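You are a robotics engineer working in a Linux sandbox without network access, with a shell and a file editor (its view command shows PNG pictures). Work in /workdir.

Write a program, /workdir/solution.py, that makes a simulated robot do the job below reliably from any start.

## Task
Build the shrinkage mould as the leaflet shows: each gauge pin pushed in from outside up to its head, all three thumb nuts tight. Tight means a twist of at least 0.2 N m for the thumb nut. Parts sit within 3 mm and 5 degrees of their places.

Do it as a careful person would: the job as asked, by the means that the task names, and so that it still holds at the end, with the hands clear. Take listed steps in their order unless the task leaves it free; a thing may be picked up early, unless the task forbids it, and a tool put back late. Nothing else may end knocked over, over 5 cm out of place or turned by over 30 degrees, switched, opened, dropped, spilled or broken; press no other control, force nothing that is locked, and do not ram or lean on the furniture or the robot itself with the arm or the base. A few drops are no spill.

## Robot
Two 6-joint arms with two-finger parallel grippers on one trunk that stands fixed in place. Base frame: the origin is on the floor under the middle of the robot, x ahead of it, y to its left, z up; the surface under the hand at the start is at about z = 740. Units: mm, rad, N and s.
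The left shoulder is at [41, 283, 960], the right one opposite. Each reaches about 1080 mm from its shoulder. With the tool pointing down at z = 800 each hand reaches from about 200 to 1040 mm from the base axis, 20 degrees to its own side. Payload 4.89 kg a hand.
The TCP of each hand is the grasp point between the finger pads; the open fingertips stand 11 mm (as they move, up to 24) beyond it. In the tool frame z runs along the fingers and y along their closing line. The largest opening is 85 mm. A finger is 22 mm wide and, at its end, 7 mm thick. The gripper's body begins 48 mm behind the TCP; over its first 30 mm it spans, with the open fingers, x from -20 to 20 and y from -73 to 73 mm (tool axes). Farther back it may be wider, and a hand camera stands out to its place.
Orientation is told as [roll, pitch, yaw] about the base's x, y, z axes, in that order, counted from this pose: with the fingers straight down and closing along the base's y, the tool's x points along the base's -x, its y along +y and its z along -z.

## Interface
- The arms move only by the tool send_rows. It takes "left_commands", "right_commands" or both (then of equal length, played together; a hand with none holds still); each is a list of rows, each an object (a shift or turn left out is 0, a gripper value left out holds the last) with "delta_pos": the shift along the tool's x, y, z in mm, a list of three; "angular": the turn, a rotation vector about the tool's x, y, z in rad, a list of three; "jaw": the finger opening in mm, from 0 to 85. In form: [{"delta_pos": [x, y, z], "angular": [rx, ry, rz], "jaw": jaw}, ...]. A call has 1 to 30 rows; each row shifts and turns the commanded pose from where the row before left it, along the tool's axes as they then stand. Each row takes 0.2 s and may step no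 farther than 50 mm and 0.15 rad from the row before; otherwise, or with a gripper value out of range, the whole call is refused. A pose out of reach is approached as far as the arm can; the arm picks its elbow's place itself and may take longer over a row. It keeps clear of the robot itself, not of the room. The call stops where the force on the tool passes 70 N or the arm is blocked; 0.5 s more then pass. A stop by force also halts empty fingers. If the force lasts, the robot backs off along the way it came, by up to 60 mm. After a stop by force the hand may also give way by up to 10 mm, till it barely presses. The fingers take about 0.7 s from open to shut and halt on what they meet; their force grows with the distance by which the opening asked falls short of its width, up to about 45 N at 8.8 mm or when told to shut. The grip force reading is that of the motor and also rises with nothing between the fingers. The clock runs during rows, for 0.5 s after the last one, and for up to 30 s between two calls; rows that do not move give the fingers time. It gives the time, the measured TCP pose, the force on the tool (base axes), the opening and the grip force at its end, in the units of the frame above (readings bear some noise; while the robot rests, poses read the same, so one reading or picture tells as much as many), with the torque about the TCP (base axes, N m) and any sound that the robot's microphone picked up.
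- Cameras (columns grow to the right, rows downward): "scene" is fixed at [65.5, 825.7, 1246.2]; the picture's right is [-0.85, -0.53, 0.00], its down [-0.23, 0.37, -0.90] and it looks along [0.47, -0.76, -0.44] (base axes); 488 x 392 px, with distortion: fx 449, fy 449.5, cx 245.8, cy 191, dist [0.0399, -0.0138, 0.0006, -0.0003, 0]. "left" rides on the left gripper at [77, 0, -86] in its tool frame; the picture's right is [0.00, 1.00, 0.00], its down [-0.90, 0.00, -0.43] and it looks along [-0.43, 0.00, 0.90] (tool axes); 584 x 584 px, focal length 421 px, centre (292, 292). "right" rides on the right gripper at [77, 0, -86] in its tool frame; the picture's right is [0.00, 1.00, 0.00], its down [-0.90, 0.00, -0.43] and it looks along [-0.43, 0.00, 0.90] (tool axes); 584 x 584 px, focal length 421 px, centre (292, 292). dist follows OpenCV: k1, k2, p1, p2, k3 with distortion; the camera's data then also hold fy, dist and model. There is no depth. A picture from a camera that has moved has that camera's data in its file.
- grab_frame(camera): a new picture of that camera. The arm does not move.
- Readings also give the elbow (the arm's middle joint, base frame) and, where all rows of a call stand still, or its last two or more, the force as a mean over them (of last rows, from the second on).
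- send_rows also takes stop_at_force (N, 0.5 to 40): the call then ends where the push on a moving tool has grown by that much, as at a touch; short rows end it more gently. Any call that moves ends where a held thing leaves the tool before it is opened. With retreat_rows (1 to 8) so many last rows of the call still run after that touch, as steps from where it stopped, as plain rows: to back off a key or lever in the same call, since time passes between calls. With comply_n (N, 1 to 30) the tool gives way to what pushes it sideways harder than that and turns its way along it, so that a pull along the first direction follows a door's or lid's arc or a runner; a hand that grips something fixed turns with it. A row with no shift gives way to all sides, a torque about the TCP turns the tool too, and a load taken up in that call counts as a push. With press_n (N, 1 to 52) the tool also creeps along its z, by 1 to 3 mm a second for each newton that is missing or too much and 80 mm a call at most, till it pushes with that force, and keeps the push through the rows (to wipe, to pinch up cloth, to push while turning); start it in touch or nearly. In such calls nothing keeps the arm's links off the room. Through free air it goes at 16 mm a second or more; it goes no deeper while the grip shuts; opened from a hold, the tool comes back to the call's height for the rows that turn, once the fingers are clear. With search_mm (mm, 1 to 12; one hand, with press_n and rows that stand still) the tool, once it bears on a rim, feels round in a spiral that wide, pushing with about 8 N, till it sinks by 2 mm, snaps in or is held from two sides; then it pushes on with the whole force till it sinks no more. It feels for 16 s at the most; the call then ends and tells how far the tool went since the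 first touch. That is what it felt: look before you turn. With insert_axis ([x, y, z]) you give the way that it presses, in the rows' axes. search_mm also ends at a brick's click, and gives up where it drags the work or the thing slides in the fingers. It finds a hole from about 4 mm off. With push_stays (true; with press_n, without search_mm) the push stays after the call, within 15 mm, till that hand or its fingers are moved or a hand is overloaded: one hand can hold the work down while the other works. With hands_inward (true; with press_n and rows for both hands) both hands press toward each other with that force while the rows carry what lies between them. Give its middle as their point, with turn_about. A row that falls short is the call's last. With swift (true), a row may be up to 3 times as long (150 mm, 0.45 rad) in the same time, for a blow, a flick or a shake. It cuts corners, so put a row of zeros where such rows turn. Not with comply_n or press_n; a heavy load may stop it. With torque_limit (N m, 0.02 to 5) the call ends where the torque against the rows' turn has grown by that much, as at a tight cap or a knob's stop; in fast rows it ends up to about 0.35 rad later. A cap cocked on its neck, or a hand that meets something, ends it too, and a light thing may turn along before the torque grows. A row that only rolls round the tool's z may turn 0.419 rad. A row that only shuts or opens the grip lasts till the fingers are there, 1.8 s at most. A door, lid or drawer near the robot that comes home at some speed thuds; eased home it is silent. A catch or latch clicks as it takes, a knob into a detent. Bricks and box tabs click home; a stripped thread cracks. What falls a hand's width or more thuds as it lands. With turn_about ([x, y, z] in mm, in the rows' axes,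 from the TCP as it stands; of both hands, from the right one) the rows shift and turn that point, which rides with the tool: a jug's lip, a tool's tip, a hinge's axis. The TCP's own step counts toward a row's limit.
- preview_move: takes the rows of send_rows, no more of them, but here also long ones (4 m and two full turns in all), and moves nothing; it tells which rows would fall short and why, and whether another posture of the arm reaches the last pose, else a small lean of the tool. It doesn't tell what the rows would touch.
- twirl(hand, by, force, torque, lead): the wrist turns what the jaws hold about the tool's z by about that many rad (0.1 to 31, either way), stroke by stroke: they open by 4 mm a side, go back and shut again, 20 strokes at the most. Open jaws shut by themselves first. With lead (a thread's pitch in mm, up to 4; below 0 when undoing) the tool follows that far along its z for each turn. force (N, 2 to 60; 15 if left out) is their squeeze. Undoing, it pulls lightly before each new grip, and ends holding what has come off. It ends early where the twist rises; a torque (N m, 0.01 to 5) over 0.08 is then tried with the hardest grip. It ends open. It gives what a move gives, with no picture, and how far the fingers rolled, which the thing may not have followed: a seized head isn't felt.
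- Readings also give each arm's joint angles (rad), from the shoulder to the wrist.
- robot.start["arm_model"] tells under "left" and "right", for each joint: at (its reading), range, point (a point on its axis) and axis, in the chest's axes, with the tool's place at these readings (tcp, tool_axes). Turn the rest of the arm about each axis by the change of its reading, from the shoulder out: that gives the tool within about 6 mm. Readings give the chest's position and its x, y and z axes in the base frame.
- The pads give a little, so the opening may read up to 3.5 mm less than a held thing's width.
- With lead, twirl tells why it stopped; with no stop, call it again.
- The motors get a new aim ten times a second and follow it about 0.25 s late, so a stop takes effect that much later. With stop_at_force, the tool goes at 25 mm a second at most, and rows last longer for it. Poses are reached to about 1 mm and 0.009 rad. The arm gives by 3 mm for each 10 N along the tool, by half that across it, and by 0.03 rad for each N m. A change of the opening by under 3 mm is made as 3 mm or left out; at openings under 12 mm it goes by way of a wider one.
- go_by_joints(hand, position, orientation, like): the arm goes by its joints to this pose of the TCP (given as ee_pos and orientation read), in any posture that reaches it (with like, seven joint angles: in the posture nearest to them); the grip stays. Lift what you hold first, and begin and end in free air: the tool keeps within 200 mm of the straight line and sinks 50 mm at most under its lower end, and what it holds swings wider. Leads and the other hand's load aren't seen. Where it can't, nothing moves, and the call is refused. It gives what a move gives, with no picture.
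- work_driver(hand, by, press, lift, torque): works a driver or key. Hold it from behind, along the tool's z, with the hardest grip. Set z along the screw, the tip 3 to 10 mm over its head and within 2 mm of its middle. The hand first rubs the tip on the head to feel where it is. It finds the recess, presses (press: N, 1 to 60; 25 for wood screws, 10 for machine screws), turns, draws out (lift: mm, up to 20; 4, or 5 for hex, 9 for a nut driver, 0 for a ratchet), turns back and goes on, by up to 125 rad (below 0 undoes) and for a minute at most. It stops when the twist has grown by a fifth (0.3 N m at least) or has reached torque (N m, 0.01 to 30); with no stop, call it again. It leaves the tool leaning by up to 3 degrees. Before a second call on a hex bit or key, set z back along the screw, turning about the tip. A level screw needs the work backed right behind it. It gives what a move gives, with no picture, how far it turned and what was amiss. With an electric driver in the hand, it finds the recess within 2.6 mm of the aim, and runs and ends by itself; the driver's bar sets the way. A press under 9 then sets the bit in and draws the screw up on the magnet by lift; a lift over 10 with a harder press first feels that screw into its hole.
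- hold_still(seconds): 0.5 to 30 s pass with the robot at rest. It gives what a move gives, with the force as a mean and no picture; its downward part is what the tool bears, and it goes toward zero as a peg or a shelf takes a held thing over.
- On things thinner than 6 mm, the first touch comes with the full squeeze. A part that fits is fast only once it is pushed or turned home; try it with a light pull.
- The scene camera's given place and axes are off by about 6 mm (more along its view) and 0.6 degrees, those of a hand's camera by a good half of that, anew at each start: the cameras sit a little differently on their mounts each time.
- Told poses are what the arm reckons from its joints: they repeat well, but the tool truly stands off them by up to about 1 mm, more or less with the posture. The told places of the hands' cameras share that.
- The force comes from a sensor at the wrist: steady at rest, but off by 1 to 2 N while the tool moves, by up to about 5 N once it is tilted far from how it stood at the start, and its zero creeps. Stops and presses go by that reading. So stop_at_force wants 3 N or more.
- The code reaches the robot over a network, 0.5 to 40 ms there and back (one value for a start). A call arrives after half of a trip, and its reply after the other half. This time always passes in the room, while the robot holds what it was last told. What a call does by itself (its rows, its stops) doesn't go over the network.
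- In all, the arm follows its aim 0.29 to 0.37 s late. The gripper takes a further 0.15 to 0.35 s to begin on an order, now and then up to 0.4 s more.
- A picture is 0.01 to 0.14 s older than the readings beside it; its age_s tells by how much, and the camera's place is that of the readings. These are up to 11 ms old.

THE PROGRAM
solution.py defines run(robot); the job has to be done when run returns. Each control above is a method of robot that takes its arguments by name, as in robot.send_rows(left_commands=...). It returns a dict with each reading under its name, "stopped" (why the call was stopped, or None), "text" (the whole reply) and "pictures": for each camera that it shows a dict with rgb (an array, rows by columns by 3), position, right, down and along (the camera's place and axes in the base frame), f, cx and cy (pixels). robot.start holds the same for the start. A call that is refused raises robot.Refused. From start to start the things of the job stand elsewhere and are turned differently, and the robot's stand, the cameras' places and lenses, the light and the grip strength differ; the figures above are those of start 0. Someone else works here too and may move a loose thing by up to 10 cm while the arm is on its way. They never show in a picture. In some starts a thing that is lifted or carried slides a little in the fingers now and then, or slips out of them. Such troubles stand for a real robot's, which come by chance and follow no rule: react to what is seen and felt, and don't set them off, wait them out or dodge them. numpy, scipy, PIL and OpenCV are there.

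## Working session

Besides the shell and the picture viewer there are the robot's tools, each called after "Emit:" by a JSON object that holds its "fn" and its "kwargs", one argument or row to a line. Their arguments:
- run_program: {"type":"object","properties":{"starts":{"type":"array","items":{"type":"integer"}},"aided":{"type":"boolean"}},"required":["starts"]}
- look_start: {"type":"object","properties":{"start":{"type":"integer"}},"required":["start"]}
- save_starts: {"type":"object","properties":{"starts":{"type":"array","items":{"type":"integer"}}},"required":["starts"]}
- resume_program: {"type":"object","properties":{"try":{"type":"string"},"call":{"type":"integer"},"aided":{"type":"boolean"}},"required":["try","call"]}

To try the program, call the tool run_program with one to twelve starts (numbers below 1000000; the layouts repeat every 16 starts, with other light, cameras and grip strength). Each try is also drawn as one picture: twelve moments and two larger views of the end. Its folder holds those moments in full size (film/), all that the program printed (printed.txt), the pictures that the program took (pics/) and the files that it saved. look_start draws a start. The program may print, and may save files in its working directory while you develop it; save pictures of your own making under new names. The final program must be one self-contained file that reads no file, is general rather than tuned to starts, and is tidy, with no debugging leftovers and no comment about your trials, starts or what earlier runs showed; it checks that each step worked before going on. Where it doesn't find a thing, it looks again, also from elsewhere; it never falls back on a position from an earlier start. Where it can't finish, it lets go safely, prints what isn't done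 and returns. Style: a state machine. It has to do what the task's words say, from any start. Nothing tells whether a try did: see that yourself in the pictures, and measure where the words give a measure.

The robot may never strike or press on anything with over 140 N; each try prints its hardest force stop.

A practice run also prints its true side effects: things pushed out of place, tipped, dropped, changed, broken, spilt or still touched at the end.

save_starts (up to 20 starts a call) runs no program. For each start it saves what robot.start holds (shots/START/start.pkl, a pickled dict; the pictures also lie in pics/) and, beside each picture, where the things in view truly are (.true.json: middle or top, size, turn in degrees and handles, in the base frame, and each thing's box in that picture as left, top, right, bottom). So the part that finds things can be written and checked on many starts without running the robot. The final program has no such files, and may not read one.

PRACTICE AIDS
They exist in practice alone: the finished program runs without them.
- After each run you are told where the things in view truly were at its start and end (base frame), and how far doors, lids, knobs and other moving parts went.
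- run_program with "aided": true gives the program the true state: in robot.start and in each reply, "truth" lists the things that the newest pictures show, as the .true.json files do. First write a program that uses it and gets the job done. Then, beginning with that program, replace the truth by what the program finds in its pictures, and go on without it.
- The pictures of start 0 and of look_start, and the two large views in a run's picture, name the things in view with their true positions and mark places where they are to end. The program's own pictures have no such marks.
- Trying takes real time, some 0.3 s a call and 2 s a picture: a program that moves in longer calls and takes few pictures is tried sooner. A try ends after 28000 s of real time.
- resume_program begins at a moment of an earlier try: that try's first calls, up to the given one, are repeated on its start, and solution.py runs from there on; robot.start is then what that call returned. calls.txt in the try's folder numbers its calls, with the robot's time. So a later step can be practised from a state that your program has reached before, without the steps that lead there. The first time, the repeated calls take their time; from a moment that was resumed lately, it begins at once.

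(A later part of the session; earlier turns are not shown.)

```bash
cd /workdir && cat src/50_finding.py
```

```text
# --------------------------------------------------------------------------- finding things

BENCH_AREA = (260, 1120, -720, 720)


class Plan:
    """A grid over part of the bench, on which the views are laid together at a chosen level."""

    def __init__(self, views, area, cell):
        self.views, self.cell = views, cell
        self.xy = np.stack(np.meshgrid(np.arange(area[0], area[1], cell), np.arange(area[2], area[3], cell)), -1)

    def layers(self, channel, z):
        points = np.concatenate([self.xy, np.full(self.xy.shape[:2] + (1,), z)], -1)
        for view in self.views:
            uv = view.project(points)
            shown = sample(view.open, uv) > 0.99
            if shown.any():
                yield view, sample(channel(view), uv), shown

    def mean(self, channel, z):
        """The mean of the views at this level, and where any of them shows it."""
        total, count = np.zeros((2,) + self.xy.shape[:2], np.float32)
        for _, layer, shown in self.layers(channel, z):
            total += layer * shown
            count += shown
        return total / np.maximum(count, 1), count > 0

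    def sweep(self, probes, yaws, count, gap):
        """The best places (score, x, y, yaw) for a pattern. probes(yaw) gives (map, offsets) pairs."""
        best = np.full(self.xy.shape[:2], -9, np.float32)
        best_yaw, (rows, columns) = np.zeros_like(best), best.shape
        for yaw in yaws:
            total, number = np.zeros_like(best), 0
            for values, offsets in probes(yaw):
                cells = np.rint(np.asarray(offsets) @ about(UP, yaw)[:2, :2].T / self.cell).astype(int)
                pad = np.abs(cells).max()
                padded = np.pad(values, pad)
                for i, j in cells + pad:
                    total += padded[j:j + rows, i:i + columns]
                number += len(cells)
            total /= number
            best_yaw[total > best] = yaw
            np.maximum(best, total, out=best)
        found = []
        for _ in range(count):
            j, i = np.unravel_index(best.argmax(), best.shape)
            found.append((float(best[j, i]), *self.xy[j, i], float(best_yaw[j, i])))
            cv2.circle(best, (int(i), int(j)), int(gap / self.cell), -9, -1)
        return found


def facing(views, T, most=4):
    """The nearest views that show a place."""
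    place = T[:3, 3]
    showing = [v for v in views if v.within(v.project(place), 5)]
    return sorted(showing, key=lambda v: np.linalg.norm(v.eye - place) * (1 if v.sees(place[None])[0] else 2))[:most]


def distinct(things, gap, least):
    """The best-fitting things, no two of them nearer than the gap."""
    kept = []
    for thing in sorted(things, key=lambda t: -t.score):
        if thing.score > least and all(apart(thing.T, other.T) > gap for other in kept):
            kept.append(thing)
    return kept


def inside(area, place):
    return area[0] < place[0] < area[1] and area[2] < place[1] < area[3]


def dowel_spots(view):
    """The middles of the small brass spots in a view."""
    backdrop = cv2.medianBlur(np.clip(view.brass * 128 + 128, 0, 255).astype(np.uint8), 41) / 128 - 1
    rise = (view.brass - backdrop) * view.open
    count, labels, boxes, _ = cv2.connectedComponentsWithStats((rise > 0.22).astype(np.uint8))
    spots = []
    for label in range(1, count):
        x, y, w, h, area = boxes[label]
        window = np.s_[max(y - 3, 0):y + h + 3, max(x - 3, 0):x + w + 3]
        if 5 < area < 700 and view.open[window].all():
            own = labels[window] == label
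            near = cv2.dilate(own.astype(np.uint8), np.ones((5, 5)))
            weight = np.clip((rise[window] / np.percentile(rise[window][own], 80) - 0.25) / 0.45, 0, 1) * near
            rows, columns = np.mgrid[window]
            spots.append(np.array([(weight * columns).sum(), (weight * rows).sum()]) / weight.sum())
    return np.array(spots).reshape(-1, 2)


def find_dowel_pattern(views):
    """The bare base's pose from its dowels, or None. It may be out by a half turn."""
    best, best_votes = None, 9
    for view in views:
        spots = view.on_level(dowel_spots(view), BENCH + DOWEL_MIDDLE)[:80, :2]
        for yaw in range(0, 180, 2) if len(spots) > 9 else ():
            origins = (spots[:, None] - (DOWELS @ about(UP, yaw).T)[None, :, :2]).reshape(-1, 2)
            votes = cKDTree(origins).query_ball_point(origins, 4.0, return_length=True)
            if votes.max() > best_votes:
                best, best_votes = level_pose(*origins[votes.argmax()], BENCH, yaw), votes.max()
    return best


def calibrate(camera, views, base):
    """Learns how a camera sits on its mount from views of the dowels. Gives the base's pose or None."""
    spots = [dowel_spots(view) for view in views]
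    start = np.r_[camera.mount[:3, 3], np.degrees(turn_of(camera.mount[:3, :3])), base[:3, 3], heading(base)]

    def misses(x, matches):
        camera.mount = pose(x[:3], turn(np.radians(x[3:6])))
        dowels = carry(level_pose(*x[6:]), DOWELS)
        seen = [(view.project(dowels[index]) - uv).ravel() for view, index, uv in matches]
        return np.concatenate(seen + [x[:3] / 20, x[3:6] / 2, [(x[8] - BENCH) / 2]])

    x, matches = start, []
    for reach in (9, 5, 2.5, 1.5):
        misses(x, matches)
        dowels, matches = carry(level_pose(*x[6:]), DOWELS), []
        for view, uv in zip(views, spots):
            if len(uv):
                gaps, nearest = cKDTree(uv).query(view.project(dowels))
                index = np.flatnonzero(gaps * np.linalg.norm(dowels - view.eye, axis=1) / view.f < reach)
                if len(index) > 4:
                    matches.append((view, index, uv[nearest[index]]))
        x = least_squares(misses, x, args=(matches,), loss="soft_l1", f_scale=0.5).x
    spread = np.median(np.abs(misses(x, matches)))
    if len(matches) < 3 or sum(len(m[1]) for m in matches) < 40 or spread > 0.6:
        misses(start, [])
        return None
    return level_pose(*x[6:])


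def stud_side(views, base):
    """The base's pose with the half turn settled by its studs."""
    studs = Shape([s for x, y in STUDS for s in stud_solids(x, y)])
    ways = [base, base @ pose(axes=about(UP, 180))]
    return max(ways, key=lambda T: fit_edges(views, studs, T, (0.3, 0.3, 0.3, 0, 0, 0.1), (2,))[1])


def hole_depth(light, reach):
    """How much darker each cell is than the darkest of eight round it."""
    angles = np.arange(8) * np.pi / 4
    ring = [cv2.warpAffine(light, np.float32([[1, 0, reach * math.cos(a)], [0, 1, reach * math.sin(a)]]),
                           light.shape[::-1], borderMode=cv2.BORDER_REPLICATE) for a in angles]
    return np.min(ring, axis=0) - light


def holes_show(views, thing):
    """How darkly both dowel holes of a wall's or block's best-seen end show in the views."""
    angles = np.arange(8) * np.pi / 4
    ring = np.vstack([np.zeros(3), 4.0 * np.stack([np.cos(angles), np.sin(angles), 0 * angles], 1)])
    depths = np.zeros((2, 2))
    for index, (middle, normal, _) in enumerate(thing.shape.holes[:4]):
        points = carry(thing.T, middle + ring)
        light = [sample(v.light, v.project(points)) for v in views
                 if v.sees(points).all() and unit(v.eye - points[0]) @ thing.T[:3, :3] @ normal > 0.25]
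        depths.flat[index] = np.median([values[1:].min() - values[0] for values in light]) if light else 0
    return depths.min(0).max()


def has_flanks(view, ends, half):
    """Whether an even strip of this half width, with a plain edge, runs between two points."""
    spine = ends[0] + np.linspace(0.25, 0.75, 7)[:, None] * (ends[1] - ends[0])
    out = np.array([-half - 2.2, -half + 2.2, 0, half - 2.2, half + 2.2])[:, None] * unit(np.cross(UP, ends[1] - ends[0]))
    light = sample(view.light, view.project(spine[:, None] + out))
    steps = np.median(np.abs(np.diff(light, axis=1)), axis=0)
    return steps[[0, 3]].max() > 0.12 and steps[1:3].max() < 0.2


def small_holes(view, area, level):
    """The places at this level where a view shows a dark spot of a dowel hole's size."""
    corners = view.on_level(np.array([[0, 0], [1, 0], [0, 1], [1, 1]]) * view.rgb.shape[1::-1], level)
    low, high = np.maximum(corners.min(0)[:2], area[::2]), np.minimum(corners.max(0)[:2], area[1::2])
    if (high - low).min() > 20:
        plan = Plan([view], (low[0], high[0], low[1], high[1]), 0.9)
        for _, light, shown in plan.layers(lambda v: v.light, level):
            depth = hole_depth(light, 3.9 / plan.cell) * shown
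            holes = plan.xy[(depth > 0.16) & (depth == cv2.dilate(depth, np.ones((7, 7))))]
            return np.c_[holes, np.full(len(holes), level)]
    return np.zeros((0, 3))


def find_standing(kind, views, area, blockers=None):
    """Walls or end blocks that stand upright, found by the two holes in their tops."""
    pitch, slack = (120, 5.0) if kind == "wall" else (24, 2.0)
    shape, guesses = SHAPES[kind], []
    for view in views:
        holes = small_holes(view, area, BENCH + 44)
        for pair in cKDTree(holes).query_pairs(pitch + slack):
            ends = holes[list(pair)]
            way = ends[1] - ends[0]
            if np.linalg.norm(way) > pitch - slack and has_flanks(view, ends, shape.solids[0].half[1]):
                for z in (BENCH + 40, BENCH + 48):
                    middle = view.on_level(view.project(ends), z).mean(0) - 20 * UP
                    T = level_pose(*middle, math.degrees(math.atan2(way[1], way[0])))
                    if all(apart(T, other.T) > 1.5 for other in guesses):
                        score = fit_edges(facing(views, T), shape, T, (1, 1, 1, 0, 0, 1), (3,), blockers=blockers)[1]
                        guesses.append(Thing(kind, T, score))
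    things = []
    for thing in distinct(guesses, 3, 0.25)[:16]:
        thing = refit(thing, facing(views, thing.T), blockers)
        if holes_show(facing(views, thing.T), thing) > 0.12 and BENCH + 14 < thing.place[2] < BENCH + 70:
            things.append(thing)
    return distinct(things, 9 if kind == "wall" else 17, 0.52)


FREEDOM = {"wall": (3, 3, 3, 0.3, 2, 2), "block": (3, 3, 3, 0.5, 0.5, 4), "frame": (4, 4, 1, 0, 0, 2),
           "pin": (3, 3, 3, 0, 6, 8), "nut": (3, 3, 3, 0, 5, 8), "tray": (4, 4, 0, 0, 0, 2),
           "rack": (4, 4, 0, 0, 0, 2), "leaflet": (6, 6, 0, 0, 0, 2), "base": (4, 4, 0.5, 0, 0, 2)}


def level_frame(T):
    """Axes with z up and x under the pose's x."""
    return about(UP, heading(T))


def tilt_of(T):
    """By how many degrees the most upright of a pose's axes leans."""
    return math.degrees(math.acos(min(np.abs(T[2, :3]).max(), 1)))


def refit(thing, views, blockers=None, reaches=(4, 3, 2, 2), tumbled=False):
    """The thing as the views show it, near its pose."""
    tumbled = thing.kind in ("wall", "block", "frame") and (tumbled or tilt_of(thing.T) > 2)
    freedom = (3, 3, 3, 4, 4, 4) if tumbled else FREEDOM[thing.kind]
    T, score = fit_edges(views, thing.shape, thing.T, freedom, reaches, level_frame(thing.T), blockers)
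    return Thing(thing.kind, T, score)


def with_holes_placed(thing, views):
    """A block is nearly square: its holes tell which way round it lies."""
    if thing.kind != "block":
        return thing
    other = Thing("block", thing.T @ pose(axes=about(Y_AXIS, 90)), thing.score)
    lacking = [0.1 * (abs(t.T[2, 2]) > 0.8) for t in (thing, other)]
    return other if holes_show(views, other) - lacking[1] > holes_show(views, thing) - lacking[0] + 0.02 else thing


class StrayEdges:
    """The edges in a view that no known thing accounts for, sorted by their direction."""

    DIRECTIONS = 12

    def __init__(self, view, known, area):
        self.view = view
        smooth = cv2.GaussianBlur(view.light, (0, 0), 0.8)
        gx, gy = (cv2.Sobel(smooth, cv2.CV_32F, 1 - k, k) / 8 for k in (0, 1))
        edges = cv2.Canny(*(np.int16(4000 * g) for g in (gx, gy)), 55, 110, L2gradient=True) > 0
        self.angle = np.arctan2(gx, -gy) % np.pi
        rows, columns = np.nonzero(edges & (view.open > 0))
        uv = np.c_[columns, rows].astype(float)
        angle = self.angle[rows, columns]
        kept = ~self.explained(uv, angle, known)
        self.uv, angle = uv[kept], angle[kept]
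        places = view.on_level(self.uv, BENCH + 20)
        self.seeds = np.flatnonzero(((places[:, :2] > area[::2]) & (places[:, :2] < area[1::2])).all(1))
        self.gaps = np.ones((self.DIRECTIONS,) + edges.shape, np.float32)
        for index in range(self.DIRECTIONS):
            alike = np.abs(np.sin(angle - index * np.pi / self.DIRECTIONS)) < 0.3
            blank = np.ones(edges.shape, np.uint8)
            blank[rows[kept][alike], columns[kept][alike]] = 0
            self.gaps[index] = cv2.distanceTransform(blank, cv2.DIST_L2, 3).clip(0, 99)
        self.gaps[:, view.open == 0] = np.nan

    def explained(self, uv, angle, known):
        view, everything = self.view, bodies_of(known)
        small = Bodies([s for t in known for s in t.solids() if t.kind in ("pin", "nut", "leaflet") or s.radii or not s.look])
        explained = small.hide(view.eye, view.on_level(uv, BENCH), 1.5)
        for thing in known:
            p, t, _, _ = thing.shape.outline(carry(inverse(thing.T), view.eye))
            shown = ~everything.hide(view.eye, carry(thing.T, p), -0.5, 0.98)
            a, b = (view.project(carry(thing.T, p[shown] + k * t[shown])) for k in (-4.5, 4.5))
            bearing = np.arctan2(*(b - a).T[::-1])
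            for direction in np.arange(4) * np.pi / 4:
                mask = np.zeros(view.open.shape, np.uint8)
                lines = np.stack([a, b], 1)[np.abs(np.sin(bearing - direction)) < 0.75]
                cv2.polylines(mask, list(np.int32(lines.clip(-999, 999))), False, 1, 4)
                explained |= (np.abs(np.sin(angle - direction)) < 0.39) & (mask[np.int32(uv[:, 1]), np.int32(uv[:, 0])] > 0)
        return explained

    def match(self, places, axes, half, blur):
        """For boxes in these poses: the weighted sum of the matches along their visible edges, and that of the weights."""
        view, shares = self.view, np.float32([0.12, 0.31, 0.5, 0.69, 0.88])[:, None]
        uv = np.float32(view.project(places[:, None] + (CORNERS * half) @ axes.transpose(0, 2, 1)))
        a, b = uv[:, BOX_EDGES[:, 0]], uv[:, BOX_EDGES[:, 1]]
        middles = (CORNERS[BOX_EDGES[:, 0]] + CORNERS[BOX_EDGES[:, 1]]) / 2
        eye = ((view.eye - places)[:, None] @ axes) / half
        weight = (eye * middles > 1).any(2) * np.sqrt(np.linalg.norm(b - a, axis=2))
        direction = np.rint(np.arctan2(*(b - a).T[::-1]).T * (self.DIRECTIONS / np.pi)).astype(int) % self.DIRECTIONS
        at = np.rint(a[:, :, None] + shares * (b - a)[:, :, None]).clip(0, np.array(view.open.shape[::-1]) - 1).astype(int)
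        gaps = self.gaps[direction[:, :, None], at[..., 1], at[..., 0]]
        scale = np.float32(blur * view.f / np.linalg.norm(places - view.eye, axis=1))[:, None, None]
        return np.stack([(np.nan_to_num(values).sum(2) * weight).sum(1)
                         for values in (1 / (1 + (gaps / scale) ** 2), 0.3 + 0.7 * ~np.isnan(gaps))])

    def guesses(self, half, count, dice):
        """Poses of a box, most of them lying on a face, in which one of its edges runs through a stray edge."""
        uv = self.uv[dice.choice(self.seeds, count)]
        angle = self.angle[np.int32(uv[:, 1]), np.int32(uv[:, 0])]
        faces = np.array([np.roll(np.eye(3), k, 0) for k in range(3 if half[0] < 50 else 2)])[dice.integers(0, 6, count) % (3 if half[0] < 50 else 2)]
        tilts = dice.normal(size=(count, 3)) * dice.choice([0.0, 0.0, 0.15, 0.5], (count, 1)) * np.minimum(2 * half.min() / np.roll(half, 1) + 0.15, 1)
        axes = faces @ Rotation.from_rotvec(tilts).as_matrix()
        lengths = np.ptp(CORNERS[BOX_EDGES] * half, axis=1).sum(1)
        ends = (CORNERS[BOX_EDGES[dice.choice(12, count, p=lengths / lengths.sum())]] * half) @ axes.transpose(0, 2, 1)
        rest = BENCH + np.abs(axes[:, 2]) @ half + dice.choice([0, 0, 0, 8, PLATE, PLATE, DOWEL_TOP, 40, WALL_TOP], count)
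        point = ends[:, 0] + dice.random((count, 1)) * (ends[:, 1] - ends[:, 0])
        level = (rest + point[:, 2])[:, None]
        seen = self.view.on_level(uv, level)
        way = self.view.on_level(uv + np.c_[np.cos(angle), np.sin(angle)], level) - seen
        yaw = np.arctan2(way[:, 1], way[:, 0]) - np.arctan2(*(ends[:, 1] - ends[:, 0]).T[1::-1]) + np.pi * dice.integers(0, 2, count)
        spin = Rotation.from_rotvec(yaw[:, None] * UP)
        return seen - spin.apply(point), spin.as_matrix() @ axes


CORNERS = np.array(list(itertools.product((-1.0, 1.0), repeat=3)))
BOX_EDGES = np.array([(i, j) for i, j in itertools.combinations(range(8), 2) if (CORNERS[i] != CORNERS[j]).sum() == 1])


def find_fallen(kind, views, area, known):
    """A wall or end block in any pose, found by the edges that the known things leave unexplained."""
    half, dice = SHAPES[kind].solids[0].half, np.random.default_rng(len(views))
    edges = [e for e in (StrayEdges(view, known, area) for view in views) if len(e.seeds) > 20]
    if not edges:
        return []

    def match(places, axes, blur):
        total, weight = sum(e.match(places, axes, half, blur) for e in edges)
        return total / weight

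    starts = [e.guesses(half, 12000, dice) for e in edges]
    scores = np.concatenate([match(*start, 3.0) for start in starts])
    places, axes = (np.concatenate(column) for column in zip(*starts))
    for count, blur in ((600, 3.0), (400, 2.5), (250, 2.0), (150, 1.5), (100, 1.2), (100, 1.0)):
        best = np.argsort(-scores)[:count]
        spread = blur * dice.choice([0.3, 1.0], (count, 24, 1)) * (np.arange(24) > 0)[:, None]
        shifts = dice.normal(size=(count, 24, 3)) * spread * np.maximum(half / 25, 1)
        turns = dice.normal(size=(count, 24, 3)) * spread / np.linalg.norm(half * (1 - np.eye(3)), axis=1)
        places = (places[best, None] + shifts @ axes[best].transpose(0, 2, 1)).reshape(-1, 3)
        axes = np.repeat(axes[best], 24, 0) @ Rotation.from_rotvec(turns.reshape(-1, 3)).as_matrix()
        scores = match(places, axes, blur)
        best = scores.reshape(count, 24).argmax(1) + 24 * np.arange(count)
        places, axes, scores = places[best], axes[best], scores[best]
    blockers, things = bodies_of(known), []
    for thing in distinct([Thing(kind, pose(p, a), s) for p, a, s in zip(places, axes, scores)], 3, 0.2)[:10]:
        near = facing(views, thing.T)
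        fit = with_holes_placed(refit(thing, near, blockers, tumbled=True), near)
        points = carry(fit.T, fit.shape.skin)
        dbg('      fallen?', kind, '%.2f %.2f' % (thing.score, fit.score), fit.place, fit.T[2, :3], '%.1f' % min(blockers.clearance(points, 9), points[:, 2].min() - BENCH))  #DBG
        if -3 < min(blockers.clearance(points, 9), points[:, 2].min() - BENCH) < 3:
            things.append(fit)
    return distinct(things, 17, 0.45)


def brassy(view):
    return np.clip((view.brass - 0.25) / 0.3, 0, 1)


def brass_spots(views, area):
    """Places on the bench where a pin's head or a nut may be."""
    plan, spots = Plan(views, area, 1.5), []
    for z in (BENCH + 12, BENCH + 28, BENCH + 60):
        cover = cv2.GaussianBlur(plan.mean(brassy, z)[0], (0, 0), 4.5 / plan.cell)
        peaks = (cover > 0.45) & (cover == cv2.dilate(cover, np.ones((9, 9))))
        spots += [(value, np.r_[xy, z]) for value, xy in zip(cover[peaks], plan.xy[peaks])]
    kept = []
    for _, spot in sorted(spots, key=lambda s: -s[0] + s[1][2] / 400):
        if all(np.linalg.norm((spot - other)[:2]) > 11 for other in kept):
            kept.append(spot)
    return kept


def across(view, points, axes):
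    """Directions square to the axes and to the view's sight lines."""
    return unit(np.cross(axes, points - view.eye))


def mean_in_views(views, values_in):
    """Mean over the views of what values_in(view) gives as (values, where they count)."""
    total, count = 0, 0
    for view in views:
        values, shown = values_in(view)
        total, count = total + values * shown, count + shown
    return total / np.maximum(count, 1)


def axis_pose(place, axis):
    """A pose whose x lies along the axis and whose y is level."""
    side = unit(np.cross(UP, axis)) if abs(axis[2]) < 0.999 else Y_AXIS
    return pose(place, np.column_stack([axis, side, np.cross(axis, side)]))


def directions(yaws, rises):
    yaw, rise = (np.radians(a).ravel() for a in np.meshgrid(yaws, rises))
    return np.stack([np.cos(yaw) * np.cos(rise), np.sin(yaw) * np.cos(rise), np.sin(rise)], 1)


def brass_match(views, shape, places, axes):
    """How well a round part's brass, and no other brass beside it, shows at each of these poses."""
    rods = [(s.T[0, 3] + k * s.half[2], s.half[0]) for s in shape.solids if s.look == "brass" for k in (-0.6, 0.6)]
    along, radius = (np.repeat(column, 5) for column in np.array(rods).T)
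    out = np.tile([-1, 0, 0, 0, 1], len(rods)) * 3 + np.tile([-1, -0.7, 0, 0.7, 1], len(rods)) * radius
    wanted = np.tile([-1, 1, 1, 1, -1], len(rods))

    def values_in(view):
        spine = places[:, None] + along[:, None] * axes[:, None]
        uv = view.project(spine + out[:, None] * across(view, spine, axes[:, None]))
        return (2 * sample(brassy(view), uv) - 1) * wanted, sample(view.open, uv) > 0.99

    return mean_in_views(views, values_in).mean(1)


def shaft_match(views, places, axes):
    """How plainly a pin's steel shaft shows from each of these heads along each of these axes."""
    along, out = np.arange(13, 35, 3.0), np.arange(-4.5, 4.6, 1.5)

    def values_in(view):
        spine = places[:, None] + along[:, None] * axes[:, None]
        uv = view.project(spine[:, :, None] + out[:, None] * across(view, spine, axes[:, None])[:, :, None])
        light = sample(view.light, uv)
        bar = light - (light[..., :1] + (light[..., -1:] - light[..., :1]) * np.linspace(0, 1, len(out)))
        usual = np.median(bar, axis=1)
        steady = np.ptp(usual, axis=1) - 1.5 * np.abs(bar - usual[:, None]).mean((1, 2))
        steady -= 0.5 * np.abs(np.median(light[..., 0] - light[..., -1], axis=1))
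        return np.minimum(steady, 0.6) - sample(brassy(view), uv).mean((1, 2)), (sample(view.open, uv) > 0.99).all((1, 2))

    return mean_in_views(views, values_in)


def fit_nut(views, spot, blockers):
    shape = SHAPES["nut"]
    axes = np.vstack([directions(range(0, 360, 12), [-6]), -UP, UP])
    steps = np.array(list(itertools.product(range(-15, 16, 3), range(-15, 16, 3), [0])))
    places = (spot + steps)[:, None] + 0 * axes
    places[..., 2] = max(spot[2] - 12, BENCH) + np.r_[np.full(len(axes) - 2, 13.5), 30, 5]
    places, axes = places.reshape(-1, 3), np.tile(axes, (len(steps), 1))
    match = brass_match(views, shape, places, axes)
    fits = []
    for upright in (False, True):
        best = np.where((np.abs(axes[:, 2]) > 0.9) == upright, match, -1).argmax()
        if match[best] > 0.4:
            fits.append(refit(Thing("nut", axis_pose(places[best], axes[best])), views, blockers, (6, 4, 3, 2)))
    return max(fits, key=lambda thing: thing.score, default=None)


def fit_pin(views, spot, blockers):
    shape = SHAPES["pin"]
    steps = np.array(list(itertools.product(range(-4, 5, 2), range(-4, 5, 2), range(-4, 17, 4))))
    heads = np.repeat(spot + steps, 2, axis=0)
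    match = brass_match(views, shape, heads, np.tile(np.eye(3)[:2], (len(steps), 1))).reshape(-1, 2).mean(1)
    ball = Shape([rod((-7.5, 7.5), 7.6, look="brass")], step=2.0)
    head = (spot + steps)[(match - 0.004 * steps[:, 2]).argmax()]
    head = fit_edges(views, ball, pose(head), (3, 3, 2, 0, 0, 0), (5, 3), blockers=blockers)[0][:3, 3]
    axes = np.vstack([directions(range(0, 360, 4), (-10, 0, 10, 22, 35, 50, 70)), UP])
    plain = shaft_match(views, head + 0 * axes, axes) - 0.08 * np.abs(axes[:, 2])
    if plain.max() < 0.04:
        return None
    return refit(Thing("pin", axis_pose(head, axes[plain.argmax()])), views, blockers, (3, 2, 2))


def find_brass(views, area, blockers=None):
    """Thumb nuts and gauge pins."""
    spots = [(spot, facing(views, pose(spot), 3)) for spot in brass_spots(views, area)]
    nuts = distinct(filter(None, (fit_nut(near, spot, blockers) for spot, near in spots)), 18, 0.45)
    taken = bodies_of(nuts)
    pins = (fit_pin(near, spot, blockers) for spot, near in spots
            if taken is None or taken.clearance(spot[None], 9) > 5)
    return nuts + distinct(filter(None, pins), 12, 0.35)


def find_frame(views, area):
    plan, shape = Plan(views, area, 3.0), SHAPES["frame"]
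    top, lugs = (plan.mean(lambda v: np.clip((v.green - 0.12) / 0.15, 0, 1), BENCH + z)[0] for z in (26, 6))
    ribs = [(x, y) for x in range(-70, 71, 35) for y in WALL_ROWS] + [(x, y) for x in (-83, 83) for y in CELL_ROWS]
    cells = [(x, y) for x in (-50, 0, 50) for y in CELL_ROWS]
    ears = [(x + e, y) for x, y in STUDS for e in (-9, 9)]
    probes = [(top, ribs), (-top, cells), (lugs, ears), (-lugs, [(x, -y) for x, y in ears])]
    score, x, y, yaw = plan.sweep(lambda _: probes, range(0, 360, 3), 1, 100)[0]
    T = level_pose(x, y, BENCH, yaw)
    return distinct([refit(Thing("frame", T), facing(views, T), None, (6, 4, 3, 2))], 0, 0.35) if score > 0.25 else []


def dimness(view):
    """1 where a view is much darker than the bench, -1 where it is about as bright."""
    return np.clip((np.percentile(view.light[:340:4, ::4], 75) - view.light - 0.35) / 0.12, -1, 1)


def find_plates(kind, views, others):
    """The wall rack, or the pin trays: dark plates that only have to be kept clear of."""
    a, b = SHAPES[kind].solids[0].half[:2]
    plan, shares = Plan(views, BENCH_AREA, 3.0), np.linspace(-1, 1, 7)
    dim = plan.mean(dimness, BENCH + 8)[0]
    rims = [[p for k in shares for s in (-1, 1) for p in ((k * (a - 6), s * (b + e)), (s * (a + e), k * (b - 6)))]
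            for e in (-5, 8)]
    things = []
    for score, x, y, yaw in plan.sweep(lambda _: [(dim, rims[0]), (-dim, rims[1])], range(0, 180, 2), 5, 2 * b):
        T = level_pose(x, y, BENCH, yaw)
        if all(np.linalg.norm((other.place - T[:3, 3])[:2]) > 110 for other in others):
            near, blockers = facing(views, T, 5), bodies_of(others)
            T = refit(Thing(kind, T), near, blockers, (7, 5, 3, 2)).T
            clips = Shape([Solid(s.T, s.half) for s in SHAPES[kind].solids[1:]])
            ways = [T, T @ pose(axes=about(UP, 180))]
            things.append(Thing(kind, max(ways, key=lambda W: fit_edges(near, clips, W, (2, 2, 0, 0, 0, 0.1), (3, 2))[1]), score))
    return distinct(things, 2 * b, 0.5)[:2] if kind == "tray" else distinct(things, 999, 0.3)


def find_leaflet(views):
    """The leaflet, found by the dark picture at its lower right."""
    plan = Plan(views, BENCH_AREA, 4.0)
    rows = {5: (0, 1), 25: (1, 1), 65: (1, 1), 104: (1, 1), 122: (0, 1)}
    probes = []
    for height, (dark, _) in rows.items():
        x, _, z = carry(LEAFLET_LEAN, (0, 0, height))
        light, shown = plan.mean(lambda v: np.clip((v.light - np.median(v.light[::4, ::4]) + 0.45) / 0.25, -1, 1), BENCH + z)
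        probes.append((-light if dark else light, [(x, y) for y in (-188, -152, -116)]))
        if dark:
            probes.append((light, [(x, -205), (x, -98)]))
    things = []
    for _, x, y, yaw in plan.sweep(lambda _: probes, range(-40, 41, 4), 6, 25):
        T = level_pose(x, y, BENCH, yaw)
        near = facing(views, T @ pose((40, -150, 60)))
        things.append(refit(Thing("leaflet", T), near, None, (10, 7, 5, 3, 2)))
    return distinct(things, 999, 0.3)
```

```bash
cd /workdir && cat src/55_bench.py src/60_arms.py
```

```text
# --------------------------------------------------------------------------- what is on the bench

BENCH_SOLID = box((100, 1400), (-1000, 1000), (BENCH - 60, BENCH))


def find_parts(views, area, known):
    """The loose parts that the views show within an area, among the things that are known already."""
    blockers = bodies_of(known)
    parts = find_frame(views, area) + find_brass(views, area, blockers)
    parts += find_standing("wall", views, area, blockers) + find_standing("block", views, area, blockers)
    under = Bodies([BENCH_SOLID] + [s for thing in known for s in thing.solids()])
    return [settled(part, under) for part in parts
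            if inside(area, part.place) and blockers.clearance(part.place[None], 9) > (-9 if part.kind == "frame" else 2)]


def settled(thing, under):
    """The thing, laid level if it is a pin that lies flat, and lifted where it dips into the bench."""
    if thing.kind == "pin" and abs(thing.T[2, 0]) < 0.16:
        for level in BENCH + np.array([7.5, 15.5, PLATE + 7.5]):
            T = level_pose(*thing.place[:2], level, heading(thing.T))
            if abs(level - thing.place[2]) < 2.5 and -0.9 < under.clearance(carry(T, thing.shape.skin), 2) < 1:
                return Thing("pin", T, thing.score)
    dip = BENCH - carry(thing.T, thing.shape.skin)[:, 2].min()
    return Thing(thing.kind, shifted(thing.T, UP * max(dip - 0.5, 0)), thing.score)


class Bench:
    """The base with the parts fitted to it, the loose parts, and the things that only stand in the way."""

    def __init__(self):
        self.base, self.fitted, self.loose, self.fixtures, self.spots = None, {}, [], [], None

    def mark_out(self):
        """Notes spots that surely are on the bench, as they lie between the things that stand on it."""
        corners = np.vstack([carry(t.T, t.shape.skin[::5])[:, :2] for t in self.things()])
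        hull = cv2.convexHull(corners.astype(np.float32))
        grid = itertools.product(range(*BENCH_AREA[:2], 25), range(*BENCH_AREA[2:], 25))
        self.spots = np.array([(x, y, BENCH) for x, y in grid if cv2.pointPolygonTest(hull, (x, y), True) > 30])

    def mould(self):
        return [Thing("base", self.base)] + [Thing(kind, self.base @ T) for (kind, _), T in self.fitted.items()]

    def things(self, without=None):
        return (self.mould() if self.base is not None else []) + [t for t in self.loose if t is not without] + self.fixtures

    def bodies(self, without=None):
        return Bodies([BENCH_SOLID] + [s for thing in self.things(without) for s in thing.solids()])

    def ceiling(self):
        """The level above which only the leaflet is in the way."""
        tops = [carry(t.T, t.shape.skin)[:, 2].max() for t in self.things() if t.kind != "leaflet"]
        return max(tops + [BENCH + STUD_TOP]) + 14

    def mould_shape(self):
        solids, holes = list(SHAPES["base"].solids), []
        for (kind, _), T in self.fitted.items():
            solids += [s.placed(T) for s in SHAPES[kind].solids]
            holes += [(carry(T, middle), T[:3, :3] @ normal, radius) for middle, normal, radius in SHAPES[kind].holes]
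        return Shape(solids, holes, 5.0)

    def free_slots(self, kind):
        return [(kind, index) for index in range(len(SLOTS[kind])) if (kind, index) not in self.fitted]

    def next_kind(self):
        return next((kind for kind in SLOTS if self.free_slots(kind)), None)

    def slot_pose(self, slot):
        return self.base @ SLOTS[slot[0]][slot[1]]


# --------------------------------------------------------------------------- the arms

UPPER_ARM, FOREARM, WRIST_ASIDE, WRIST_AHEAD, WRIST_TO_TCP, LINK_RADIUS = 425.0, 392.0, 134.0, 100.0, 242.0, 58.0
ROW_SHIFT, ROW_TURN, MOST_ROWS, OPEN = 48.0, 0.14, 30, 85


class Trouble(Exception):
    """A step did not work."""


def cross(a, b):
    return np.array([a[1] * b[2] - a[2] * b[1], a[2] * b[0] - a[0] * b[2], a[0] * b[1] - a[1] * b[0]])


class Arm:
    """An arm's postures, with the elbow up. The right arm is worked out as the left one's mirror image."""

    def __init__(self, side, start):
        model = start["arm_model"][side]
        self.flip = np.array([1.0, 1.0 if side == "left" else -1.0, 1.0])
        self.root = np.array(start["chest position"]) + model["point"][0]
        self.low, self.high = (np.array(model["range"])[[0, 1, 3, 4, 5, 6]] + (0.12, -0.12)).T
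        self.low[2], self.low[4], self.high[4] = 0.28, 0.4, np.pi - 0.4

    def wrist(self, place, along):
        """The first joint's angle, the wrist's middle, and the axes of the last joint but two and but one."""
        middle = (place - WRIST_TO_TCP * along - self.root) * self.flip
        reach = max(math.hypot(middle[0], middle[1]), WRIST_ASIDE + 1)
        angle = -math.atan2(middle[1], middle[0]) - math.asin(WRIST_ASIDE / reach)
        out = np.array([math.sin(angle), math.cos(angle), 0])
        return angle, middle, out, unit(cross(along * self.flip, out))

    def posture(self, T):
        """The joint angles for a pose of the tool, and points along the links."""
        x, z = T[:3, 0] * self.flip, T[:3, 2] * self.flip
        first, middle, out, axis = self.wrist(T[:3, 3], T[:3, 2])
        ahead = cross(out, UP)
        knuckle = middle - WRIST_AHEAD * axis + WRIST_ASIDE * out
        a, h = knuckle @ ahead, knuckle[2]
        bend = math.acos(np.clip((a * a + h * h - UPPER_ARM ** 2 - FOREARM ** 2) / (2 * UPPER_ARM * FOREARM), -1, 1))
        lift = math.atan2(a, h) - math.atan2(FOREARM * math.sin(bend), UPPER_ARM + FOREARM * math.cos(bend))
        joints = np.array([first, lift, bend, lift + bend - math.atan2(-axis[2], axis @ ahead),
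                           math.acos(np.clip(-z @ out, -1, 1)), math.atan2(x @ cross(z, axis), -x @ axis)])
        elbow = UPPER_ARM * (math.sin(lift) * ahead + math.cos(lift) * UP)
        links = [middle, middle - WRIST_AHEAD * axis, knuckle - 60 * out, *np.linspace(knuckle, elbow, 5)]
        return joints, np.array(links) * self.flip + self.root

    def reaches(self, T):
        joints = self.posture(T)[0]
        return bool((joints > self.low).all() and (joints < self.high).all()) and joints[2] < 2.55

    def spun(self, place, along, spin):
        """The tool's pose at this place and direction, with the last joint at this angle."""
        axis = self.wrist(place, along)[3]
        x = (cross(along * self.flip, axis) * math.sin(spin) - axis * math.cos(spin)) * self.flip
        return pose(place, np.column_stack([x, cross(along, x), along]))

    def way(self, A, B):
        """Poses along the straight way from A to B, easing in and out, with the last joint kept in its range."""
        spins = [self.posture(T)[0][5] for T in (A, B)]
        lean = turn_of(swing(A[:3, 2], B[:3, 2]))
        turning = np.linalg.norm(lean) + abs(spins[1] - spins[0]) + apart(A, B) / 900
        count = int(math.ceil(1.5 * max(apart(A, B) / ROW_SHIFT, turning / ROW_TURN))) + 1
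        shares = [t - 0.08 * math.sin(2 * np.pi * t) for t in np.arange(1, count) / count]
        return [self.spun(A[:3, 3] + s * (B - A)[:3, 3], turn(lean * s) @ A[:3, 2], spins[0] + s * (spins[1] - spins[0]))
                for s in shares] + [B]


class Hand:
    """One hand: its readings, its camera, what it holds, and the calls that move it."""

    def __init__(self, robot, side):
        self.robot, self.side = robot, side
        self.arm, self.camera = Arm(side, robot.start), Camera()
        self.load, self.bias = None, np.zeros(3)
        self.note(robot.start)
        self.aim = self.pose

    def note(self, reply):
        place, angles, force, self.width = (reply[f"{self.side}_{name}"]
                                            for name in ("ee_pos", "orientation", "ft_force", "width"))
        self.pose = pose(place + self.bias, Rotation.from_euler("xyz", angles).as_matrix() @ TOOL_DOWN)
        self.force, self.text = np.array(force), reply["text"]

    def call(self, name, **arguments):
        """Makes a call that moves the hand, and takes its aim from the readings. Gives why it stopped, if it did."""
        reply = getattr(self.robot, name)(**arguments)
        self.note(reply)
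        self.aim = self.pose
        if reply["stopped"] or name != "send_rows" or "press_n" in arguments: dbg('   call', name, {k: v for k, v in arguments.items() if 'commands' not in k}, reply["stopped"], self.force, self.width, '|', extra_text(reply["text"]))  #DBG
        return reply["stopped"]

    def rows(self, poses, step):
        """Rows that lead through the poses, each with the pose that it ends at."""
        rows, A = [], self.aim
        for B in poses:
            spin = turn_of(A[:3, :3].T @ B[:3, :3])
            count = max(1, int(math.ceil(max(apart(A, B) / step, np.linalg.norm(spin) / ROW_TURN) - 1e-6)))
            shift = (B - A)[:3, 3] / count
            for _ in range(count):
                row = {"delta_pos": (shift @ A[:3, :3]).tolist(), "angular": (spin / count).tolist()}
                A = pose(A[:3, 3] + shift, A[:3, :3] @ turn(spin / count))
                rows.append((row, A))
        return rows

    def follow(self, poses, step=ROW_SHIFT, jaw=None, **options):
        """Moves through the poses. Gives why it stopped early, if it did."""
        rows = self.rows(poses, step)
        if jaw is not None:
            rows[0][0]["jaw"] = float(jaw)
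        while rows:
            batch, rows = rows[:MOST_ROWS], rows[MOST_ROWS:]
            stopped = self.call("send_rows", **{f"{self.side}_commands": [row for row, _ in batch]}, **options)
            if stopped:
                return stopped
            self.keep_aim(batch[-1][1])
            if apart(self.pose, batch[-1][1]) > 12:
                return "the arm fell short"
        return None

    def keep_aim(self, aim):
        """Goes on from the pose that was asked for, if the readings differ from it by no more than their noise."""
        if apart(aim, self.pose) < 1.2 and turned(aim, self.pose) < 0.5:
            self.aim = aim

    def move(self, poses, step=ROW_SHIFT, jaw=None):
        stopped = self.follow(poses, step, jaw)
        if stopped:
            raise Trouble(f"the {self.side} hand was stopped: {stopped}")

    def feel(self, T, force, step):
        """Moves straight toward a pose until the tool meets something. Tells whether it did."""
        return bool(self.follow([T], step, stop_at_force=force))

    def press(self, force, rows=6, **options):
        return self.call("send_rows", **{f"{self.side}_commands": [{}] * rows}, press_n=force, **options)

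    def set_jaw(self, opening):
        aim = self.aim
        self.call("send_rows", **{f"{self.side}_commands": [{"jaw": float(opening)}, {}]})
        self.keep_aim(aim)

    def picture(self):
        return self.robot.grab_frame(camera=self.side)["pictures"][self.side]

    def look(self):
        """A new view. Its camera's place tells the tool's pose more finely than the readings do."""
        view = View(self.picture(), self.camera, self.width)
        dbg('   look-aim', view.tool[:3, 3] - self.aim[:3, 3], turn_of(view.tool[:3, :3] @ self.aim[:3, :3].T) * 1e3)  #DBG
        self.bias += 0.4 * (view.tool - self.pose)[:3, 3]
        self.aim = self.pose = view.tool
        return view

    def outline(self, jaw=None):
        """Points on the hand and on what it holds, in the tool's frame."""
        points = gripper_skin(round(max(self.width, jaw or 0)))
        return points if self.load is None else np.vstack([points, carry(self.load.T, self.load.shape.skin)])
```

```bash
cd /workdir && cat src/70_planning.py
```

```text
# --------------------------------------------------------------------------- planning grips and ways

Grip = collections.namedtuple("Grip", "cost held width opening sound")
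Move = collections.namedtuple("Move", "cost hand thing grip goal slot")
Choices = collections.namedtuple("Choices", "widths along depth lean slack")

# For each kind: its widths across its own axes, then each choice with its cost: where along it the pads take it,
# how far past that place the fingertips reach, how far the tool leans, and how much wider the fingers open first.
GRIP_CHOICES = {
    "wall": Choices({1: 10, 2: 40}, {0: 0, 12: 1.5, -12: 1.5, 25: 4, -25: 4, 40: 9, -40: 9},
                    {7: 0, 2.5: 0.5, -4: 1.5, -14: 6}, {0: 0, 15: 3, -15: 3, 30: 6, -30: 6}, {16: 0, 9: 0.7, 5: 2}),
    "block": Choices({0: 39, 1: 18, 2: 40}, {0: 0, 6: 2, -6: 2}, {6: 0, 0: 0.5, -10: 3},
                     {0: 0, 15: 3, -15: 3, 30: 5, -30: 5, 45: 7, -45: 7}, {16: 0, 9: 0.7, 5: 2}),
    "pin": Choices({1: 15.2}, {-6.5: 0, -5: 0.5, -9: 1.5, 0: 2, 6: 3, -13: 5}, {5.2: 0, 3.5: 2, 2: 5},
                   {0: 0, 15: 3, -15: 3, 35: 4, -35: 4}, {14: 0, 8: 0.7, 4.5: 2}),
    "nut": Choices({1: 26.2}, {0: 0, -3: 1, 3: 1}, {6: 0, 4.5: 0.3, 2.5: 2},
                   {0: 0, 30: 1, -30: 1, 38: 1, -38: 1, 45: 1, -45: 1, 20: 2, -20: 2}, {16: 0, 9: 0.7, 5: 2}),
    "frame": Choices({1: 55}, {0: 0, 15: 2, -15: 2}, {-7: 0}, {0: 0, 15: 3, -15: 3, 30: 6, -30: 6}, {16: 0, 9: 1}),
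}
RESTS = {"wall": pose((0, 0, 20)), "block": pose((0, 0, 20)), "pin": pose((-10, 0, 7.5)), "frame": pose(),
         "nut": pose((0, 0, 30), about(Y_AXIS, 90))}
RELEASE_SLACK, LEAST_GAP, AMPLE_GAP = 8.0, 0.8, 4.0


def is_upright_round(thing):
    return thing.kind in ("pin", "nut") and abs(thing.T[2, 0]) > 0.9


def grips_for(thing):
    """The ways to take a thing as it lies, the handiest first."""
    choices, down, grips = GRIP_CHOICES[thing.kind], -thing.T[2, :3], []
    if is_upright_round(thing):
        closings = [(about(X_AXIS, roll) @ Y_AXIS, choices.widths[1]) for roll in range(0, 360, 20)]
        choices = choices._replace(along={0: 0}, lean={0: 0})
    else:
        closings = [(sign * np.eye(3)[k], width) for k, width in choices.widths.items() for sign in (1, -1)]
    for y, width in closings:
        if abs(y @ down) < 0.35:
            straight = max((s * axis for axis in np.eye(3) for s in (1, -1) if abs(axis @ y) < 1e-6), key=lambda a: a @ down)
            for lean, lean_cost in choices.lean.items():
                z = about(y, lean) @ straight
                axes = np.column_stack([cross(y, z), y, z])
                for (along, a), (depth, b) in itertools.product(choices.along.items(), choices.depth.items()):
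                    held = inverse(pose(along * (X_AXIS - y[0] * y) + (depth - fingertip(width)) * z, axes))
                    cost = lean_cost + a + b
                    grips += [Grip(cost + c, held, width, width + slack, cost < 5) for slack, c in choices.slack.items()]
    return sorted(grips, key=lambda grip: grip.cost)


def lifted(T, points, level):
    """The pose, raised as far as it takes to bring all these points of it above a level."""
    return shifted(T, UP * max(0.0, level - carry(T, points)[:, 2].min()))


def fitting_poses(bench, slot):
    """All the poses in which a part is right in its slot."""
    T = bench.slot_pose(slot)
    if slot[0] == "nut":
        return [T @ pose(axes=about(X_AXIS, roll)) for roll in range(0, 360, 30)]
    return [T, T @ pose(axes=about(UP, 180))] if slot[0] in ("wall", "block") else [T]


def plan_move(bench, hands, things):
    """The best next move for any of these things: into its slot or, failing that, to a handier place."""
    best = None
    for direct in (True, False):
        for thing in things:
            planner = Planner(bench, thing)
            goals = planner.slot_goals(thing.kind) if direct else planner.rest_goals(hands, thing)
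            if not (direct and thing.kind == "pin" and abs(thing.T[2, 0]) > 1e-6):
                best = planner.best_move(hands, thing, goals, best.cost if best else np.inf) or best
        if best:
            return best
    return None


def entry_of(kind, goal):
    """The pose from which a part goes straight into its slot."""
    return goal @ pose((-39, 0, 0)) if kind == "pin" else goal


class Planner:
    """Chooses hands, grips and ways that are within reach and clear of what is on the bench."""

    def __init__(self, bench, without=None):
        self.bench, self.bodies, self.ceiling = bench, bench.bodies(without), bench.ceiling()

    def gap(self, hand, T, points, limit):
        links = hand.arm.posture(T)[1]
        return min(self.bodies.clearance(carry(T, points), limit),
                   self.bodies.clearance(links, LINK_RADIUS + limit) - LINK_RADIUS)

    def strain(self, hand, T, openings, hanging):
        """The cost of standing at a pose and of hovering over it, or None where the hand can't."""
        above = shifted(T, UP * max(0.0, self.ceiling + hanging - T[2, 3]))
        if not (hand.arm.reaches(T) and hand.arm.reaches(above)):
            return None
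        gap = AMPLE_GAP
        for opening in openings:
            points = gripper_skin(round(opening))
            least = self.gap(hand, T, points, AMPLE_GAP)
            if least < LEAST_GAP:
                return None
            if least < gap:
                gap = min(gap, 2 * least, self.gap(hand, shifted(T, 3 * UP), points, AMPLE_GAP))
        joints = hand.arm.posture(above)[0]
        return AMPLE_GAP - gap + 6 * max(0.7 - joints[2], 0) + 3 * max(abs(joints[5]) - 2.5, 0) + 0.1 * abs(joints[5])

    def hanging(self, thing, grip, T):
        """How far under the TCP the fingertips or the held thing reach, with the thing in this pose."""
        tool = T @ inverse(grip.held)
        return max(27.0, tool[2, 3] - (T[2, :3] @ thing.shape.skin.T).min() - T[2, 3])

    def taking(self, hand, thing, grip):
        tool = thing.T @ inverse(grip.held)
        strain = self.strain(hand, tool, (grip.opening, grip.width), self.hanging(thing, grip, thing.T))
        if strain is None:
            return None
        return strain + turned(hand.aim, tool) / 200 + apart(hand.aim, tool) / 600

    def putting(self, hand, thing, grip, goal, slot):
        total = 0.0
        for T in (goal, entry_of(thing.kind, goal)) if slot and thing.kind == "pin" else (goal,):
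            strain = self.strain(hand, T @ inverse(grip.held), (grip.width + RELEASE_SLACK,), self.hanging(thing, grip, T))
            if strain is None:
                return None
            total = max(total, strain)
        return total

    def best_goal(self, hand, thing, grip, goals):
        """The cheapest (cost, goal, slot) for a thing in this grip, or None."""
        best, z = None, grip.held[2, :3]
        for extra, goal, slot in goals:
            if best and extra >= best[0] - 0.3:
                break
            if goal[2, :3] @ z < (-0.999 if slot and thing.kind == "nut" else -0.3) and (grip.sound or not slot):
                cost = self.putting(hand, thing, grip, goal, slot)
                if cost is not None and (best is None or cost + extra < best[0]):
                    best = cost + extra, goal, slot
        return best

    def best_move(self, hands, thing, goals, bound=np.inf):
        """The cheapest way to take a thing and bring it to one of the goals, if that costs less than the bound."""
        best, goal_of = None, {}
        for grip in grips_for(thing):
            if grip.cost >= bound - 1.0:
                break
            tilts = [goal[2, :3] @ grip.held[2, :3] for _, goal, _ in goals[:1]]
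            for hand in hands if tilts and tilts[0] < -0.3 else ():
                key = hand.side, grip.held.tobytes()
                taking = self.taking(hand, thing, grip) if goal_of.get(key, True) else None
                if taking is not None and grip.cost + taking < bound:
                    if key not in goal_of:
                        goal_of[key] = self.best_goal(hand, thing, grip, goals)
                    if goal_of[key] and grip.cost + taking + goal_of[key][0] < bound:
                        bound = grip.cost + taking + goal_of[key][0]
                        best = Move(bound, hand, thing, grip, *goal_of[key][1:])
        return best

    def slot_goals(self, kind):
        return [(0.0, goal, slot) for slot in self.bench.free_slots(kind) for goal in fitting_poses(self.bench, slot)]

    def rest_goals(self, hands, thing):
        """Free places on the bench where a thing can be put down the right way up, and from where it can go on."""
        others, goals, spots = bodies_of(self.bench.things(thing)), [], []
        grid = self.bench.spots
        room = others.distances(grid + 12 * UP).min(0)
        detour = sum(np.linalg.norm(grid - place, axis=1) for place in (thing.place, self.bench.base[:3, 3]))
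        for index in np.argsort(detour - 4 * np.minimum(room, 110)):
            if room[index] > 40 and len(goals) < 30 and all(np.linalg.norm(grid[index] - s) > 70 for s in spots):
                spots.append(grid[index])
                poses = [level_pose(*grid[index], yaw) @ RESTS[thing.kind] for yaw in range(0, 360, 30)]
                poses = [T for T in poses if others.clearance(carry(T, thing.shape.skin), 25) >= 25]
                if poses and self.best_move(hands, Thing(thing.kind, poses[0]), self.slot_goals(thing.kind), 9):
                    goals += [(0.3 * len(spots), T, None) for T in poses]
        return goals

    def route(self, hand, B, jaw=None):
        """Poses that lead the hand up, across and down to B, or None."""
        points = np.vstack([hand.outline(jaw), gripper_skin(20)[::4]])
        A, (start, end) = hand.aim, (lifted(T, points, self.ceiling) for T in (hand.aim, B))
        if not (hand.arm.reaches(B) and hand.arm.reaches(end)):
            return None
        needed = min(self.gap(hand, T, points, 10) for T in (start, end)) - 1
        for pull, rise in ((0, 0), (0, 35), (70, 20), (150, 20), (260, 40), (150, 200)):
            detour = [shifted(T, (-min(pull, max(T[0, 3] - 450, 0)), 0, rise)) for T in (start, end)] if rise else []
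            stations = [start, *detour, end]
            across = [T for a, b in itertools.pairwise(stations) for T in hand.arm.way(a, b)]
            if all(hand.arm.reaches(T) for T in across) and all(self.gap(hand, T, points, 10) > needed for T in across):
                return ([start] if apart(A, start) > 1 else []) + across + ([B] if apart(end, B) > 0 else [])
        return None
```

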